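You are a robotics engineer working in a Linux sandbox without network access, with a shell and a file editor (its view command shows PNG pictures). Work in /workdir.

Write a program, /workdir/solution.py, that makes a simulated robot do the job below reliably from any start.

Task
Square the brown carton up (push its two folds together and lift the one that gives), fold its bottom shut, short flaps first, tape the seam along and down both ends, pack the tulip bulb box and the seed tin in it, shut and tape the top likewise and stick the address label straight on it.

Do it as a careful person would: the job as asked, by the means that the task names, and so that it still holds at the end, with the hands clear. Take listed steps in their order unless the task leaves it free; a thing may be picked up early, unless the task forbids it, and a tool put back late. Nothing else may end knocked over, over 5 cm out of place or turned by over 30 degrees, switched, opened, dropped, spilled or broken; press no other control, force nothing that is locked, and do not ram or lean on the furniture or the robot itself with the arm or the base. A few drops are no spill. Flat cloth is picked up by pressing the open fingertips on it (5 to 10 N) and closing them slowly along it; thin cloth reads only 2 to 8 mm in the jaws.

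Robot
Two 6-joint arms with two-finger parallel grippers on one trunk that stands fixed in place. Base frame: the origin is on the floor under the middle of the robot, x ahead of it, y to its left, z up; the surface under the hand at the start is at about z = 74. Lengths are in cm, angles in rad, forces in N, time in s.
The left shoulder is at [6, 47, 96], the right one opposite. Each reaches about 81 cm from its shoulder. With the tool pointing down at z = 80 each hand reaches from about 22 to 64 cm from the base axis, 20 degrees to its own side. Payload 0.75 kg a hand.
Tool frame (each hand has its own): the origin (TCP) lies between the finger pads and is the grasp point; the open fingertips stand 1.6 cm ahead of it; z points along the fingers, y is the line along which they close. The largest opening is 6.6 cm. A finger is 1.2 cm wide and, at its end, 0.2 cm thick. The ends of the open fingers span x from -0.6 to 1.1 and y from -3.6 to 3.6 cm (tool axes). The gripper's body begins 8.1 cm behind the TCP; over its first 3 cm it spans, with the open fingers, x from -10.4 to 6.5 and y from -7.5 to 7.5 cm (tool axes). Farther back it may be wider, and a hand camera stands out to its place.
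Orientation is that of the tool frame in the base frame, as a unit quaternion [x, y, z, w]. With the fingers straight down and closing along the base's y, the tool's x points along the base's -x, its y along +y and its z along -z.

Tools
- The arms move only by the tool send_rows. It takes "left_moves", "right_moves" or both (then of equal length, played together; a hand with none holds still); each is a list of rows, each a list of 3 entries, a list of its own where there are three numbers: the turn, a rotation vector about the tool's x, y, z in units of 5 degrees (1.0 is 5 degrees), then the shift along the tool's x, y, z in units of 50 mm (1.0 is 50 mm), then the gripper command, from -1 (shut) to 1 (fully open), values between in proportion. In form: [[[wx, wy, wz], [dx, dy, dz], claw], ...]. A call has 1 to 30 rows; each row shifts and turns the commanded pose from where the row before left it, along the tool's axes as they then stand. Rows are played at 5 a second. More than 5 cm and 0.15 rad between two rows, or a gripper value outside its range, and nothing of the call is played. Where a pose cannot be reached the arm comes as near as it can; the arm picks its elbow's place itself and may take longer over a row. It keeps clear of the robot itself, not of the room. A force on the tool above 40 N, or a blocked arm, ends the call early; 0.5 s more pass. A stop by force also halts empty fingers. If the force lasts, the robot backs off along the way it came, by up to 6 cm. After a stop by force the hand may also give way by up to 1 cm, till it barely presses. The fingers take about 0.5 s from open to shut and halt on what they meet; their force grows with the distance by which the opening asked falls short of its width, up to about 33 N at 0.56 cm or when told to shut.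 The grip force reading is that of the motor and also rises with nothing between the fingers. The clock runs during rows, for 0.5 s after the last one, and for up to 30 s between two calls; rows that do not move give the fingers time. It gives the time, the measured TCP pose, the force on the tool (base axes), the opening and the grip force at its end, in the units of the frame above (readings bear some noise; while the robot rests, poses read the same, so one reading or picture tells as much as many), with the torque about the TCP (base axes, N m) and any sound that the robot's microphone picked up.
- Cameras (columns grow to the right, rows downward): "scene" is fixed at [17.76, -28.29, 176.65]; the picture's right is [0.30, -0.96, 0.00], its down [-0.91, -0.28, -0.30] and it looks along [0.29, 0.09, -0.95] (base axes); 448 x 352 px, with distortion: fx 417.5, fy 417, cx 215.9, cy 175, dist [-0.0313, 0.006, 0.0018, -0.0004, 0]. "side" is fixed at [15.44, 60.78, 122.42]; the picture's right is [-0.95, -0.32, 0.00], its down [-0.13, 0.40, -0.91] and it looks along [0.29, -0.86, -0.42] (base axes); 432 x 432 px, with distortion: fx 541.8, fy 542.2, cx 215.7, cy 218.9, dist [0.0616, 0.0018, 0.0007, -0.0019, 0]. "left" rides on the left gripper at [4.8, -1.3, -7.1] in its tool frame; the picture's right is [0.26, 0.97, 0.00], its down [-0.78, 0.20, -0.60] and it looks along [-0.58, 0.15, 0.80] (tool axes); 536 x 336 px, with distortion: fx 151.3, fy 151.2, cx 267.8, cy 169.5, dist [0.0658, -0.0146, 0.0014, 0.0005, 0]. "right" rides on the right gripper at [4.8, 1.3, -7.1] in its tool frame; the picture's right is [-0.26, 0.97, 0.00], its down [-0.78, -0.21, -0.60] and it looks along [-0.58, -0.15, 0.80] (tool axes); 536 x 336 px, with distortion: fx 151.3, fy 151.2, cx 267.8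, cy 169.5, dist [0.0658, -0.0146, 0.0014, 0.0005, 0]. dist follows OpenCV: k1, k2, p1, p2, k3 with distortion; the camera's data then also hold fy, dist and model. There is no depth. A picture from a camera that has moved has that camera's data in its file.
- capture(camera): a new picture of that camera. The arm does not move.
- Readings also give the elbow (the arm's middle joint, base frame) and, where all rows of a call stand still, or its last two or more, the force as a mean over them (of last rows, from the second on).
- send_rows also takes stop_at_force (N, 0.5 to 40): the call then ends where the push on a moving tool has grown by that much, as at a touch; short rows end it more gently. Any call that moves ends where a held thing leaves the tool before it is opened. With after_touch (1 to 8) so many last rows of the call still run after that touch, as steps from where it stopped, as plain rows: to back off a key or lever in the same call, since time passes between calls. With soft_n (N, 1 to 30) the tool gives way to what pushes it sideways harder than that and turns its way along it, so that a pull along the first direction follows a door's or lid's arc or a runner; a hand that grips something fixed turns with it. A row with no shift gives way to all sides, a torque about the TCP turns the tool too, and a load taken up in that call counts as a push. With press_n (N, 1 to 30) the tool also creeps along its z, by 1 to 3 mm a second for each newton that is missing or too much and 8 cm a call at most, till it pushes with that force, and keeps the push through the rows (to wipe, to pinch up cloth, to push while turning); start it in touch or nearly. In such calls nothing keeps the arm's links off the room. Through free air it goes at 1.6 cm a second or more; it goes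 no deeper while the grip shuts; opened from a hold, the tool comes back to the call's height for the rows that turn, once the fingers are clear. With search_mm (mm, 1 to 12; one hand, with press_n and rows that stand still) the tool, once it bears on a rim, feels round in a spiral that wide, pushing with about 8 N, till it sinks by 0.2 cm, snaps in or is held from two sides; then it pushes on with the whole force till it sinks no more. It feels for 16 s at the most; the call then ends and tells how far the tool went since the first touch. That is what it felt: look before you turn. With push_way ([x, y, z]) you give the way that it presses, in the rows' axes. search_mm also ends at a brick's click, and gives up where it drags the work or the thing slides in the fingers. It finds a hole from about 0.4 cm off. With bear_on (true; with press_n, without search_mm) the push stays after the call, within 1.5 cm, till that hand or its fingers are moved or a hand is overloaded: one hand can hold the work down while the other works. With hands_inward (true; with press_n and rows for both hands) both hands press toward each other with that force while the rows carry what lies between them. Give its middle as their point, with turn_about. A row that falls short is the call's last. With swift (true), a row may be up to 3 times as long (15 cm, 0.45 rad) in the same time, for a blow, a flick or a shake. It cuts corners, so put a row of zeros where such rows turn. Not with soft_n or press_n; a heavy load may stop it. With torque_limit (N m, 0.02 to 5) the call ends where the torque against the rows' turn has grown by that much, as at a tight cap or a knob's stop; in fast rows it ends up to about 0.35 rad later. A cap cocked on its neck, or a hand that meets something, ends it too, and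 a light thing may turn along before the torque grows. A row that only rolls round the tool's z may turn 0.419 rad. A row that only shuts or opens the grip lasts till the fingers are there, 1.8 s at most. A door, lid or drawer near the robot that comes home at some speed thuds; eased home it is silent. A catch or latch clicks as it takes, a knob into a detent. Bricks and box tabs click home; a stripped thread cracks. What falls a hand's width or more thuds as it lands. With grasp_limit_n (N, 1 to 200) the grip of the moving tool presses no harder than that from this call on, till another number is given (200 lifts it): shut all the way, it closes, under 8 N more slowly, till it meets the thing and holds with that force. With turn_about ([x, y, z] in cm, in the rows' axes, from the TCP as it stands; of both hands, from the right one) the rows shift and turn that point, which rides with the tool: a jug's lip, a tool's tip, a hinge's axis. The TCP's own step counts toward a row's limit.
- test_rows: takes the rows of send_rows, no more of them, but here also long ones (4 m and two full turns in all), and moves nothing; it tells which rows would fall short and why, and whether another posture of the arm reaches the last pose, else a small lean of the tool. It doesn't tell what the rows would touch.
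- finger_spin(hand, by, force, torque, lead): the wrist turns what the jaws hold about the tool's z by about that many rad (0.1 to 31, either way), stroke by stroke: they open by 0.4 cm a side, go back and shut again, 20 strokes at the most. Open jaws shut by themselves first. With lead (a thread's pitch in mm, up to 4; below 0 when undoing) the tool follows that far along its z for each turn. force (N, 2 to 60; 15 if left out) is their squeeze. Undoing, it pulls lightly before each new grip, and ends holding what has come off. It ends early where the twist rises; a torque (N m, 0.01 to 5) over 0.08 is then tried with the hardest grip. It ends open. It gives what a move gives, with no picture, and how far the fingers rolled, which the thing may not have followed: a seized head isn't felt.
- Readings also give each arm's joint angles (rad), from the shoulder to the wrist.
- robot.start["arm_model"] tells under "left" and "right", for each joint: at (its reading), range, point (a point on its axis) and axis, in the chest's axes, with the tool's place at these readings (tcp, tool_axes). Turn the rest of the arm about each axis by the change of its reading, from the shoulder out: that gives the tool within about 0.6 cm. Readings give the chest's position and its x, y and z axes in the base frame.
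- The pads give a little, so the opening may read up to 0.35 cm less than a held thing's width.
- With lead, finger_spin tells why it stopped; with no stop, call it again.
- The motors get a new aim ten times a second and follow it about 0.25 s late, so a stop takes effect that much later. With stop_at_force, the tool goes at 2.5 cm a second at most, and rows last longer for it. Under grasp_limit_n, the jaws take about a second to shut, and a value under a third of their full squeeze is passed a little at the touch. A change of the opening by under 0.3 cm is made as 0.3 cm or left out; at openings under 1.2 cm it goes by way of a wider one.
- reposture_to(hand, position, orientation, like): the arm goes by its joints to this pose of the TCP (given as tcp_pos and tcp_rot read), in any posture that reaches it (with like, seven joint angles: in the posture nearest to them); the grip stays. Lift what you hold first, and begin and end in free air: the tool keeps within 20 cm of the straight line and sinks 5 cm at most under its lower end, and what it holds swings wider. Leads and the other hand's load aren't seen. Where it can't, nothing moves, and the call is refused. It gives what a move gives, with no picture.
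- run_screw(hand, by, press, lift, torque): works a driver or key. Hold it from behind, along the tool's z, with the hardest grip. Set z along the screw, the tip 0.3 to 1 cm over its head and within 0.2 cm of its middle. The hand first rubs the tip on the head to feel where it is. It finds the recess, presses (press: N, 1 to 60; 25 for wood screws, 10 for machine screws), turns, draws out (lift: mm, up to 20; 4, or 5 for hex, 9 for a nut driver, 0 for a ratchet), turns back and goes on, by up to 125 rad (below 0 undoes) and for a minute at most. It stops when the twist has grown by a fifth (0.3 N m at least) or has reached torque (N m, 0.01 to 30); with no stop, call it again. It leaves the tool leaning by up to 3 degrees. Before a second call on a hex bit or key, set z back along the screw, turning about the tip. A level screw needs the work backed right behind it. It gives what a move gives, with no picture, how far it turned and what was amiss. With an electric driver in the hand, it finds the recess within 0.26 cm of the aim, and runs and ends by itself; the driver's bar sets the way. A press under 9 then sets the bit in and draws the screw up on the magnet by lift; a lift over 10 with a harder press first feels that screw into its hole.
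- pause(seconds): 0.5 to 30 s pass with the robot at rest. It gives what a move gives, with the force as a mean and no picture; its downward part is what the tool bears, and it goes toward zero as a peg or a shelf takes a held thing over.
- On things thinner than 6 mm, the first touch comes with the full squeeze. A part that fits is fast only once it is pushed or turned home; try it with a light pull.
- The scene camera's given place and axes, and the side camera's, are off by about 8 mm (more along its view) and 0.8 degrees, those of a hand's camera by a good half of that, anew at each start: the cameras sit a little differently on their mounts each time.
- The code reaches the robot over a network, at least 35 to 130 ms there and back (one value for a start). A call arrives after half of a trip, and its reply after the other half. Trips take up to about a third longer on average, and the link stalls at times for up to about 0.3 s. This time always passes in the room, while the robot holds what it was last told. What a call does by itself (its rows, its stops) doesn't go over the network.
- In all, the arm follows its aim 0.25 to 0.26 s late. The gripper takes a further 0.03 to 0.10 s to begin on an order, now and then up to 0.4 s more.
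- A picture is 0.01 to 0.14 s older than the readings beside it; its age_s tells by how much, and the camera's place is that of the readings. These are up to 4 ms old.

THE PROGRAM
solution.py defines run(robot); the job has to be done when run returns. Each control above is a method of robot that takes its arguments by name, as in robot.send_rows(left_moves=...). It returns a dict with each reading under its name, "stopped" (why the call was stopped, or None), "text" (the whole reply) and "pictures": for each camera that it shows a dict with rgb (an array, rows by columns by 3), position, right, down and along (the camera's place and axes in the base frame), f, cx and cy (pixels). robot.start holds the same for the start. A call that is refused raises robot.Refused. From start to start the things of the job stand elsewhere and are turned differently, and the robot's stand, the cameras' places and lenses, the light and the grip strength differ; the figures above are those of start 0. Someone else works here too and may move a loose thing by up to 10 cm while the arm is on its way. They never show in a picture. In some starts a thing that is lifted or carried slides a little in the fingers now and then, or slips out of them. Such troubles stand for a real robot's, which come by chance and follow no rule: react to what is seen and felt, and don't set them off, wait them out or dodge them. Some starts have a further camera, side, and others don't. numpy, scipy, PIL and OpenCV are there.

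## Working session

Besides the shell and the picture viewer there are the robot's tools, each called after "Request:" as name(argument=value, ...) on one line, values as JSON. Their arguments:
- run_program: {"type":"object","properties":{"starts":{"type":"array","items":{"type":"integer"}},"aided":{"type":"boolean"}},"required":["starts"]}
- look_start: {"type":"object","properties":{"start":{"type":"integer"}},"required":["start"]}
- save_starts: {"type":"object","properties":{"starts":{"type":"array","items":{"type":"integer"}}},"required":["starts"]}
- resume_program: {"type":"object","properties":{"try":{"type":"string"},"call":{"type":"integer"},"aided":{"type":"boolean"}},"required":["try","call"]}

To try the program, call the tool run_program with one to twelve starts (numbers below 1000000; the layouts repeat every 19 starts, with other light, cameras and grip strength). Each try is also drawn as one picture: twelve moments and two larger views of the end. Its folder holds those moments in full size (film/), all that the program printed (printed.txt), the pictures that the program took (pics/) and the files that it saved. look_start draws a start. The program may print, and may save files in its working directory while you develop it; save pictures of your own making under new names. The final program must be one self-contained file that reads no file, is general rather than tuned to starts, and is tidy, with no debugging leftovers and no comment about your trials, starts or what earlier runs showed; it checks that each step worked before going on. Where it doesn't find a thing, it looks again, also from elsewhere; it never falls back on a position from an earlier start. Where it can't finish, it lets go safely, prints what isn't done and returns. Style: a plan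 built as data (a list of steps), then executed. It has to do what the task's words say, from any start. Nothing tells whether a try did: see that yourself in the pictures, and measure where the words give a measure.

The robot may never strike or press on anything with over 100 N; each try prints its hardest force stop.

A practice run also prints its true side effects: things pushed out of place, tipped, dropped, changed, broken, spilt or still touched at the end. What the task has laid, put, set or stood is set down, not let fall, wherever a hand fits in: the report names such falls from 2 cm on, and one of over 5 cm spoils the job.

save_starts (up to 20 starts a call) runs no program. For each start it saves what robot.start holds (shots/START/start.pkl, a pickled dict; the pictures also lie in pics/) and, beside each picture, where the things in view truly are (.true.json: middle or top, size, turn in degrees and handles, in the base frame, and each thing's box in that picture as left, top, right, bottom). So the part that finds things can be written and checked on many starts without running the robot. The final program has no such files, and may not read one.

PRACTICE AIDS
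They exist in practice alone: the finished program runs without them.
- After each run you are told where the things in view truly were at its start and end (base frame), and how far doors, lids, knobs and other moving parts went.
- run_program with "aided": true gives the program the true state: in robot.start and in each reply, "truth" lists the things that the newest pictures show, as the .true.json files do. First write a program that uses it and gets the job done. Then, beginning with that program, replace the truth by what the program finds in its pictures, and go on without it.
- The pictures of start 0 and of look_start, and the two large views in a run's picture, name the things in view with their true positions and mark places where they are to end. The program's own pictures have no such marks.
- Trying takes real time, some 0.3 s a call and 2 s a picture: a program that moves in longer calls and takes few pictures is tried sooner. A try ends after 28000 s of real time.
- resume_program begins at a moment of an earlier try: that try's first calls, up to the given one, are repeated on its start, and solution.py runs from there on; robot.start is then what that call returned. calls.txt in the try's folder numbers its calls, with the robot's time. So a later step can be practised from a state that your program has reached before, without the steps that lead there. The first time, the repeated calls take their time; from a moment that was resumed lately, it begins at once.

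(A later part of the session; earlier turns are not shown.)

Request:
run_program(starts=[3,6,10,12,4,14], aided=true)

```text
start 3: the program ran to its end; ended at 677 s after 433 calls; force stops 0; side effects: none; picture: runs/101_start3/film.png
truly, at the start (base frame, cm): tulip bulb box middle [36.4, 3.7, 77.5], turned 53.0 degrees; brown carton inside top [44.4, -15.0, 81.8], turned -101.0 degrees; seed tin middle [31.9, 22.2, 77.7], turned -168.0 degrees; address label middle [52.2, 4.2, 81.5], turned -99.0 degrees; label feeder middle [54.7, 3.8, 77.7], turned -99.0 degrees; brown carton front bottom flap middle [40.0, -14.1, 74.2], turned to 0.0 degrees (shut 90.0, open 0.0); brown carton left bottom flap middle [41.0, -11.3, 74.8], turned to 0.0 degrees (shut 90.0, open 0.0); brown carton back bottom flap middle [37.1, -28.8, 75.1], turned to 0.0 degrees (shut 90.0, open 0.0); brown carton right bottom flap middle [36.9, -31.9, 74.4], turned to -0.0 degrees (shut 90.0, open 0.0); brown carton left wall middle [49.3, -12.9, 74.8], turned to 2.0 degrees (shut 90.0, open 0.0); brown carton back wall middle [45.8, -30.6, 75.1], turned to 178.0 degrees (shut 90.0, open 0.0); brown carton right wall middle [45.2, -33.5, 74.4], turned to 2.0 degrees (shut 90.0, open 0.0); brown carton left top flap middle [57.7, -14.6, 74.8], turned to 0.0 degrees (shut 90.0, open 0.0); brown carton front top flap middle [57.5, -17.6, 74.2], turned to 0.0 degrees (shut 90.0, open 0.0); brown carton back top flap middle [54.5, -32.3, 75.1], turned to 0.0 degrees (shut 90.0, open 0.0)
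truly, at the end (base frame, cm): brown carton middle [30.4, -17.2, 86.6], turned -59.0 degrees; tulip bulb box middle [51.6, 21.4, 77.5], turned 53.0 degrees; brown carton inside top [37.0, -13.3, 91.1], turned -59.0 degrees; seed tin middle [32.1, 29.7, 77.7], turned -168.0 degrees; address label middle [52.2, 4.2, 81.5], turned -99.0 degrees; red tape gun middle [44.5, -51.4, 76.9], turned 17.0 degrees
truly, parts that move: brown carton front bottom flap turns from 90 (shut) to 0 (open) degrees: 0 at the start, 0 to 90.3 on the way, 89.9 at the end; brown carton left bottom flap turns from 90 (shut) to 0 (open) degrees: 0 at the start, 0 to 91.4 on the way, 90 at the end; brown carton back bottom flap turns from 90 (shut) to 0 (open) degrees: 0 at the start, -10.7 to 90.3 on the way, 90.3 at the end; brown carton right bottom flap turns from 90 (shut) to 0 (open) degrees: -0 at the start, -0 to 143 on the way, 90 at the end; brown carton left wall turns from 90 (shut) to 0 (open) degrees: 2 at the start, 2 to 135 on the way, 88 at the end; brown carton back wall turns from 90 (shut) to 0 (open) degrees: 178 at the start, 45 to 178 on the way, 92 at the end; brown carton right wall turns from 90 (shut) to 0 (open) degrees: 2 at the start, 2 to 135 on the way, 88 at the end; brown carton left top flap turns from 90 (shut) to 0 (open) degrees: 0 at the start, 0 to 0 on the way, 0 at the end
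Trouble with 'tape the bottom': stopped in row 8 (right hand): the held thing left the tool; the commanded pose is now the measured one
Trouble with 'take the tape gun': the tape gun is not to be seen in the hand
Trouble with 'take the tape gun': the tape gun is not to be seen in the hand
Trouble with 'take the tape gun': the tape gun is not to be seen in the hand
Trouble with 'take the tape gun': the tape gun is not to be seen in the hand
GAVE UP at 10

start 6: the program ran to its end; ended at 641 s after 406 calls; force stops 0; side effects: none; picture: runs/101_start6/film.png
truly, at the start (base frame, cm): brown carton middle [36.5, -21.0, 74.2], turned -82.0 degrees; tulip bulb box middle [28.7, 4.3, 77.5], turned -4.0 degrees; brown carton inside top [32.1, -21.6, 81.8], turned -82.0 degrees; seed tin middle [24.1, 14.9, 77.7], turned 22.0 degrees; address label middle [47.0, 12.0, 81.5], turned -66.0 degrees; label feeder middle [49.3, 13.1, 77.7], turned -66.0 degrees; brown carton left bottom flap middle [27.7, -19.2, 74.8], turned to 0.0 degrees (shut 90.0, open 0.0); brown carton front bottom flap middle [27.7, -22.2, 74.2], turned to 0.0 degrees (shut 90.0, open 0.0); brown carton left wall middle [36.1, -18.0, 74.8], turned to 2.0 degrees (shut 90.0, open 0.0); brown carton back bottom flap middle [29.8, -37.0, 75.1], turned to 0.0 degrees (shut 90.0, open 0.0); brown carton back wall middle [38.6, -35.8, 75.1], turned to 178.0 degrees (shut 90.0, open 0.0); brown carton left top flap middle [44.5, -16.8, 74.8], turned to 0.0 degrees (shut 90.0, open 0.0); brown carton front top flap middle [45.3, -19.7, 74.2], turned to 0.0 degrees (shut 90.0, open 0.0); brown carton back top flap middle [47.4, -34.6, 75.1], turned to 0.0 degrees (shut 90.0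, open 0.0); red tape gun middle [37.9, -54.7, 76.9], turned -5.0 degrees
truly, at the end (base frame, cm): brown carton middle [27.3, -17.2, 86.6], turned -59.0 degrees; tulip bulb box middle [37.5, 30.2, 77.5], turned -4.0 degrees; brown carton inside top [33.8, -13.2, 91.1], turned -59.0 degrees; seed tin middle [23.3, 28.4, 77.7], turned 19.0 degrees; address label middle [47.0, 12.0, 81.5], turned -66.0 degrees; red tape gun middle [44.8, -59.1, 76.7], turned -39.0 degrees
truly, parts that move: brown carton left bottom flap turns from 90 (shut) to 0 (open) degrees: 0 at the start, 0 to 92.7 on the way, 87.1 at the end; brown carton front bottom flap turns from 90 (shut) to 0 (open) degrees: 0 at the start, -0.2 to 90.3 on the way, 51.8 at the end; brown carton left wall turns from 90 (shut) to 0 (open) degrees: 2 at the start, 2 to 135 on the way, 89.9 at the end; brown carton back bottom flap turns from 90 (shut) to 0 (open) degrees: 0 at the start, -10.9 to 90.4 on the way, 52.6 at the end; brown carton back wall turns from 90 (shut) to 0 (open) degrees: 178 at the start, 45 to 178 on the way, 90.1 at the end; brown carton left top flap turns from 90 (shut) to 0 (open) degrees: 0 at the start, 0 to 0 on the way, 0 at the end; brown carton front top flap turns from 90 (shut) to 0 (open) degrees: 0 at the start, 0 to 5 on the way, 1.8 at the end; brown carton back top flap turns from 90 (shut) to 0 (open) degrees: 0 at the start, -2.1 to 1.2 on the way, -1.1 at the end
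Trouble with 'stand the seed tin out of the way': stopped in row 5 (left hand): the held thing left the tool; the commanded pose is now the measured one
Trouble with 'tape the bottom': the tape did not stick to the seam
Trouble with 'take the tape gun': stopped in row 1 (right hand): the held thing left the tool; the commanded pose is now the measured one
Trouble with 'take the tape gun': the tape gun is not to be seen in the hand
Trouble with letting go: stopped in row 8 (right hand): the held thing left the tool; the commanded pose is now the measured one
Trouble with 'take the tape gun': the tape gun is not to be seen
Trouble with 'take the tape gun': the tape gun is not to be seen
GAVE UP at 10

start 10: the program ran to its end; ended at 394 s after 244 calls; force stops 0; side effects: none; picture: runs/101_start10/film.png
truly, at the start (base frame, cm): brown carton middle [30.9, -13.8, 74.2], turned -74.0 degrees; tulip bulb box middle [30.0, 10.5, 77.5], turned 23.0 degrees; brown carton inside top [26.6, -15.1, 81.8], turned -74.0 degrees; seed tin middle [35.3, 21.9, 77.7], turned -112.0 degrees; address label middle [49.9, 14.2, 81.5], turned -83.0 degrees; brown carton left wall middle [30.1, -10.9, 74.8], turned to 2.0 degrees (shut 90.0, open 0.0); brown carton left top flap middle [38.3, -8.6, 74.8], turned to 0.0 degrees (shut 90.0, open 0.0); brown carton front top flap middle [39.5, -11.4, 74.2], turned to 0.0 degrees (shut 90.0, open 0.0); label feeder middle [52.5, 14.5, 77.7], turned -83.0 degrees; brown carton left bottom flap middle [21.9, -13.3, 74.8], turned to 0.0 degrees (shut 90.0, open 0.0); brown carton front bottom flap middle [22.4, -16.3, 74.2], turned to 0.0 degrees (shut 90.0, open 0.0); brown carton back wall middle [35.0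, -28.3, 75.1], turned to 178.0 degrees (shut 90.0, open 0.0); brown carton back top flap middle [43.6, -25.8, 75.1], turned to 0.0 degrees (shut 90.0, open 0.0); brown carton back bottom flap middle [26.5, -30.7, 75.1], turned to 0.0 degrees (shut 90.0, open 0.0)
truly, at the end (base frame, cm): brown carton middle [42.6, 1.2, 78.6], turned -89.0 degrees; tulip bulb box middle [30.0, 32.1, 77.5], turned 23.0 degrees; brown carton inside top [38.2, -2.0, 85.6], turned -89.0 degrees; seed tin middle [44.4, 27.5, 77.7], turned -114.0 degrees; address label middle [49.9, 14.2, 81.5], turned -83.0 degrees; red tape gun middle [39.8, -49.7, 76.9], turned 9.0 degrees
truly, parts that move: brown carton left wall turns from 90 (shut) to 0 (open) degrees: 2 at the start, 2 to 88.6 on the way, 88.6 at the end; brown carton left top flap turns from 90 (shut) to 0 (open) degrees: 0 at the start, 0 to 0.4 on the way, 0.3 at the end; brown carton front top flap turns from 90 (shut) to 0 (open) degrees: 0 at the start, 0 to 0.1 on the way, 0.1 at the end; brown carton left bottom flap turns from 90 (shut) to 0 (open) degrees: 0 at the start, 0 to 0.4 on the way, 0.3 at the end; brown carton front bottom flap turns from 90 (shut) to 0 (open) degrees: 0 at the start, 0 to 0 on the way, 0 at the end; brown carton back wall turns from 90 (shut) to 0 (open) degrees: 178 at the start, 91.4 to 178 on the way, 91.4 at the end; brown carton back top flap turns from 90 (shut) to 0 (open) degrees: 0 at the start, 0 to 0.3 on the way, 0.3 at the end; brown carton back bottom flap turns from 90 (shut) to 0 (open) degrees: 0 at the start, 0 to 0.3 on the way, 0.3 at the end
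Trouble with 'stand the seed tin out of the way': the seed tin has been moved
Trouble with 'push the folds together and lift one': stopped in row 14 (right hand): the arm was blocked (hand on something outside); the commanded pose is now the measured one
Trouble with 'push the folds together and lift one': stopped in row 14 (right hand): the arm was blocked (hand on something outside); the commanded pose is now the measured one
Trouble with 'push the folds together and lift one': stopped in row 14 (right hand): the arm was blocked (hand on something outside); the commanded pose is now the measured one
Trouble with 'push the folds together and lift one': stopped in row 14 (right hand): the arm was blocked; the commanded pose is now the measured one
GAVE UP at 5

start 12: the program ran to its end; ended at 391 s after 238 calls; force stops 1, the hardest at 40 N; side effects: none; picture: runs/101_start12/film.png
truly, at the start (base frame, cm): brown carton middle [45.9, -5.9, 74.2], turned -100.0 degrees; tulip bulb box middle [26.7, 6.6, 77.5], turned -68.0 degrees; brown carton inside top [41.6, -5.1, 81.8], turned -100.0 degrees; seed tin middle [24.9, 21.4, 77.7], turned -17.0 degrees; address label middle [45.7, 14.2, 81.5], turned -67.0 degrees; label feeder middle [48.0, 15.3, 77.7], turned -67.0 degrees; brown carton back bottom flap middle [34.6, -19.1, 75.1], turned to 0.0 degrees (shut 90.0, open 0.0); brown carton front bottom flap middle [37.2, -4.4, 74.2], turned to 0.0 degrees (shut 90.0, open 0.0); brown carton right bottom flap middle [34.5, -22.2, 74.4], turned to -0.0 degrees (shut 90.0, open 0.0); brown carton left bottom flap middle [38.1, -1.5, 74.8], turned to 0.0 degrees (shut 90.0, open 0.0); brown carton back wall middle [43.4, -20.7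, 75.1], turned to 178.0 degrees (shut 90.0, open 0.0); brown carton right wall middle [42.9, -23.6, 74.4], turned to 2.0 degrees (shut 90.0, open 0.0); brown carton left wall middle [46.5, -2.9, 74.8], turned to 2.0 degrees (shut 90.0, open 0.0); brown carton back top flap middle [52.2, -22.2, 75.1], turned to 0.0 degrees (shut 90.0, open 0.0); brown carton right top flap middle [51.3, -25.1, 74.4], turned to -0.0 degrees (shut 90.0, open 0.0); brown carton left top flap middle [54.8, -4.4, 74.8], turned to 0.0 degrees (shut 90.0, open 0.0)
truly, at the end (base frame, cm): brown carton middle [41.9, -23.3, 74.2], turned -92.0 degrees; tulip bulb box middle [39.2, 29.3, 77.5], turned -9.0 degrees; brown carton inside top [37.4, -23.2, 81.8], turned -92.0 degrees; seed tin middle [24.7, 27.7, 77.7], turned -17.0 degrees; address label middle [45.7, 14.2, 81.5], turned -67.0 degrees; brown carton right bottom flap middle [32.8, -41.0, 74.4], turned to 0.1 degrees (shut 90.0, open 0.0); red tape gun middle [42.8, -58.4, 76.9], turned 19.0 degrees; brown carton back bottom flap middle [32.5, -38.0, 75.1], turned to 0.3 degrees (shut 90.0, open 0.0)
truly, parts that move: brown carton back bottom flap turns from 90 (shut) to 0 (open) degrees: 0 at the start, 0 to 0.4 on the way, 0.3 at the end; brown carton front bottom flap turns from 90 (shut) to 0 (open) degrees: 0 at the start, 0 to 1.1 on the way, 1.1 at the end; brown carton right bottom flap turns from 90 (shut) to 0 (open) degrees: -0 at the start, -0 to 0.1 on the way, 0.1 at the end; brown carton left bottom flap turns from 90 (shut) to 0 (open) degrees: 0 at the start, -1 to 0.4 on the way, -1 at the end; brown carton back wall turns from 90 (shut) to 0 (open) degrees: 178 at the start, 177.9 to 178 on the way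, 178 at the end; brown carton right wall turns from 90 (shut) to 0 (open) degrees: 2 at the start, 2 to 2.1 on the way, 2 at the end; brown carton left wall turns from 90 (shut) to 0 (open) degrees: 2 at the start, 2 to 2.1 on the way, 2 at the end; brown carton back top flap turns from 90 (shut) to 0 (open) degrees: 0 at the start, 0 to 0.4 on the way, 0.4 at the end
Trouble with 'push the folds together and lift one': stopped in row 13 (right hand): the arm was blocked (hand on something outside); the commanded pose is now the measured one
Trouble with 'push the folds together and lift one': the fold did not give
Trouble with 'push the folds together and lift one': stopped in row 14 (right hand): the arm was blocked; the commanded pose is now the measured one
Trouble with 'push the folds together and lift one': stopped in row 14 (right hand): the arm was blocked; the commanded pose is now the measured one
Trouble with letting go: stopped in row 6 (left hand): the arm was blocked (hand on something outside); the commanded pose is now the measured one
Trouble with letting go: stopped in row 5 (left hand): the force on the tool passed its limit at 40 N (the readings are from after the stop); the commanded pose is now the measured one
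GAVE UP at 5

start 4: the program ran to its end; ended at 381 s after 231 calls; force stops 0; side effects: none; picture: runs/101_start4/film.png
truly, at the start (base frame, cm): brown carton middle [36.9, -9.4, 74.2], turned -96.0 degrees; tulip bulb box middle [34.3, 11.4, 77.5], turned -30.0 degrees; brown carton inside top [32.4, -8.9, 81.8], turned -96.0 degrees; seed tin middle [30.4, 23.0, 77.7], turned 141.0 degrees; address label middle [55.1, 17.2, 81.5], turned -88.0 degrees; brown carton left wall middle [37.2, -6.4, 74.8], turned to 2.0 degrees (shut 90.0, open 0.0); brown carton left bottom flap middle [28.8, -5.5, 74.8], turned to 0.0 degrees (shut 90.0, open 0.0); brown carton front bottom flap middle [28.0, -8.4, 74.2], turned to 0.0 degrees (shut 90.0, open 0.0); brown carton back wall middle [35.3, -24.3, 75.1], turned to 178.0 degrees (shut 90.0, open 0.0); brown carton left top flap middle [45.6, -7.3, 74.8], turned to 0.0 degrees (shut 90.0, open 0.0); brown carton back bottom flap middle [26.4, -23.3, 75.1], turned to 0.0 degrees (shut 90.0, open 0.0); brown carton front top flap middle [45.7, -10.3, 74.2], turned to 0.0 degrees (shut 90.0, open 0.0); brown carton right wall middle [35.0, -27.3, 74.4], turned to 2.0 degrees (shut 90.0, open 0.0); brown carton back top flap middle [44.1, -25.2, 75.1], turned to 0.0 degrees (shut 90.0, open 0.0); brown carton right bottom flap middle [26.5, -26.4, 74.4], turned to -0.0 degrees (shut 90.0, open 0.0); label feeder middle [57.7, 17.3, 77.7], turned -88.0 degrees
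truly, at the end (base frame, cm): brown carton middle [36.1, -7.3, 74.2], turned -86.0 degrees; tulip bulb box middle [43.2, 32.5, 77.5], turned -29.0 degrees; brown carton inside top [31.6, -7.6, 81.8], turned -86.0 degrees; seed tin middle [29.4, 30.0, 77.7], turned 141.0 degrees; address label middle [55.1, 17.2, 81.5], turned -88.0 degrees
truly, parts that move: brown carton left wall turns from 90 (shut) to 0 (open) degrees: 2 at the start, 2 to 2.2 on the way, 2.2 at the end; brown carton left bottom flap turns from 90 (shut) to 0 (open) degrees: 0 at the start, -0.8 to 0.2 on the way, 0 at the end; brown carton front bottom flap turns from 90 (shut) to 0 (open) degrees: 0 at the start, 0 to 0.9 on the way, 0.3 at the end; brown carton back wall turns from 90 (shut) to 0 (open) degrees: 178 at the start, 177.8 to 178 on the way, 177.8 at the end; brown carton left top flap turns from 90 (shut) to 0 (open) degrees: 0 at the start, -0.9 to 0.2 on the way, -0.9 at the end; brown carton back bottom flap turns from 90 (shut) to 0 (open) degrees: 0 at the start, -0.6 to 0.3 on the way, -0.6 at the end; brown carton front top flap turns from 90 (shut) to 0 (open) degrees: 0 at the start, 0 to 1.2 on the way, 0.6 at the end; brown carton right wall turns from 90 (shut) to 0 (open) degrees: 2 at the start, 2 to 2.2 on the way, 2.2 at the end
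Trouble with 'push the folds together and lift one': stopped in row 14 (right hand): the arm was blocked; the commanded pose is now the measured one
Trouble with 'push the folds together and lift one': stopped in row 14 (right hand): the arm was blocked; the commanded pose is now the measured one
Trouble with letting go: stopped in row 1 (right hand): the arm was blocked (hand on something outside); the commanded pose is now the measured one
Trouble with 'push the folds together and lift one': stopped in row 14 (right hand): the arm was blocked; the commanded pose is now the measured one
Trouble with letting go: stopped in row 2 (right hand): the arm was blocked (hand on something outside); the commanded pose is now the measured one
Trouble with 'push the folds together and lift one': stopped in row 14 (right hand): the arm was blocked (hand on something outside); the commanded pose is now the measured one
Trouble with letting go: stopped in row 5 (left hand): the arm was blocked (hand on something outside); the commanded pose is now the measured one
GAVE UP at 5

start 14: the program ran to its end; ended at 850 s after 549 calls; force stops 0; side effects: none; picture: runs/101_start14/film.png
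truly, at the start (base frame, cm): brown carton middle [37.4, -27.1, 74.2], turned -61.0 degrees; tulip bulb box middle [37.4, -5.9, 77.5], turned 174.0 degrees; brown carton inside top [33.4, -29.3, 81.8], turned -61.0 degrees; seed tin middle [35.1, 8.0, 77.7], turned -84.0 degrees; address label middle [53.0, -3.2, 81.5], turned -120.0 degrees; brown carton left wall middle [35.9, -24.5, 74.8], turned to 2.0 degrees (shut 90.0, open 0.0); brown carton left top flap middle [43.4, -20.4, 74.8], turned to 0.0 degrees (shut 90.0, open 0.0); brown carton back bottom flap middle [36.8, -44.6, 75.1], turned to 0.0 degrees (shut 90.0, open 0.0); label feeder middle [55.2, -4.5, 77.7], turned -120.0 degrees; brown carton back wall middle [44.6, -40.3, 75.1], turned to 178.0 degrees (shut 90.0, open 0.0); brown carton left bottom flap middle [28.5, -28.6, 74.8], turned to 0.0 degrees (shut 90.0, open 0.0); brown carton right bottom flap middle [38.6, -47.0, 74.4], turned to -0.0 degrees (shut 90.0, open 0.0); brown carton front bottom flap middle [29.6, -31.4, 74.2], turned to 0.0 degrees (shut 90.0, open 0.0); brown carton front top flap middle [45.1, -22.9, 74.2], turned to 0.0 degrees (shut 90.0, open 0.0); brown carton right wall middle [46.0, -42.9, 74.4], turned to 2.0 degrees (shut 90.0, open 0.0); brown carton back top flap middle [52.4, -36.0, 75.1], turned to 0.0 degrees (shut 90.0, open 0.0)
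truly, at the end (base frame, cm): brown carton middle [40.6, -4.5, 79.2], turned -76.0 degrees; tulip bulb box middle [32.9, -6.5, 77.9], turned -168.0 degrees; brown carton inside top [33.2, -6.3, 74.8], turned -76.0 degrees; seed tin middle [35.0, -0.3, 78.5], turned 38.0 degrees; address label middle [53.0, -3.2, 81.5], turned -120.0 degrees; red tape gun middle [40.5, -67.1, 76.9], turned 34.0 degrees; brown carton left top flap middle [30.6, 4.0, 87.7], turned to -1.2 degrees (shut 90.0, open 0.0)
truly, parts that move: brown carton left wall turns from 90 (shut) to 0 (open) degrees: 2 at the start, 2 to 135 on the way, 88.9 at the end; brown carton left top flap turns from 90 (shut) to 0 (open) degrees: 0 at the start, -1.2 to 0 on the way, -1.2 at the end; brown carton back bottom flap turns from 90 (shut) to 0 (open) degrees: 0 at the start, -8.4 to 90.5 on the way, 90.1 at the end; brown carton back wall turns from 90 (shut) to 0 (open) degrees: 178 at the start, 45 to 178 on the way, 91.1 at the end; brown carton left bottom flap turns from 90 (shut) to 0 (open) degrees: 0 at the start, 0 to 93.1 on the way, 89.8 at the end; brown carton right bottom flap turns from 90 (shut) to 0 (open) degrees: -0 at the start, -0 to 137.9 on the way, 89.8 at the end; brown carton front bottom flap turns from 90 (shut) to 0 (open) degrees: 0 at the start, 0 to 90.3 on the way, 90.1 at the end; brown carton front top flap turns from 90 (shut) to 0 (open) degrees: 0 at the start, -46.3 to 3.1 on the way, -24.2 at the end
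Trouble with 'fold the bottom's long flaps': the fingers did not catch the short flaps
Trouble with 'pack the seed tin': the fingers missed the seed tin
Trouble with 'pack the seed tin': the fingers missed the seed tin
Trouble with 'slide the carton to where both arms reach it': the standing carton is not to be seen
Trouble with 'slide the carton to where both arms reach it': the standing carton is not to be seen
Trouble with 'slide the carton to where both arms reach it': the standing carton is not to be seen
GAVE UP at 16
```

```bash
cd /workdir && ls && wc src/* && cat lg.sh && cat e.py
```

```text
a1.py
a2.py
a3.py
a4.py
a5.py
body.py
core.py
dev.py
dev_old.py
e.py
e1.py
e2.py
e3.py
e_close.py
e_flaps.py
e_label0.py
e_long.py
e_spread.py
e_spread2.py
e_square.py
e_stand.py
e_tape0.py
e_tape1.py
e_tape2.py
e_tape3.py
ed.py
fv.py
g.pkl
guns.json
h.pkl
lay.py
lay2.py
lay3.py
lay4.py
lg.sh
lib0.py
ma.sh
mk.py
mock.py
mock2.py
pics
reg.py
runs
shots
solution.py
src
start0
sv.py
t1.py
t10.py
t11.py
t12.py
t13.py
t14.py
t15.py
t16.py
t2.py
t20.py
t21.py
t22.py
t23.py
t24.py
t25.py
t26.py
t27.py
t3.py
t4.py
t5.py
t6.py
t7.py
t8.py
t9.py
tools_m.py
v
vt.py
  214   973  6514 src/10_geometry.py
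  256  1459 12630 src/20_rig.py
  253  1525 12361 src/30_camera.py
   91   683  5447 src/35_fit.py
   98   642  4184 src/40_things.py
  153   964  7918 src/45_job.py
  184  1125  9141 src/55_square.py
  143   732  6151 src/60_close.py
  169   981  7538 src/65_tape.py
  155   832  6857 src/70_pack.py
   72   266  2465 src/75_label.py
  207  1403 10876 src/80_plan.py
  235   783  7811 src/85_steps.py
 2230 12368 99893 total
#!/bin/bash
# lg.sh RUNDIR first [last] : log of steps first..last
awk -v a="$2" -v b="${3:-99}" '/## [0-9]+ /{match($0,/## [0-9]+/); n=substr($0,RSTART+3,RLENGTH-3)+0} n>=a&&n<=b' runs/$1*/log.txt | sed 's/brown carton//; s/  */ /g; s/; the commanded pose.*//' | awk '$0!=p{print}{p=$0}' | cut -c1-${W:-190}
TRACE={'tube','box','gun','label','roller'}
def run(robot):
    go(robot)
```

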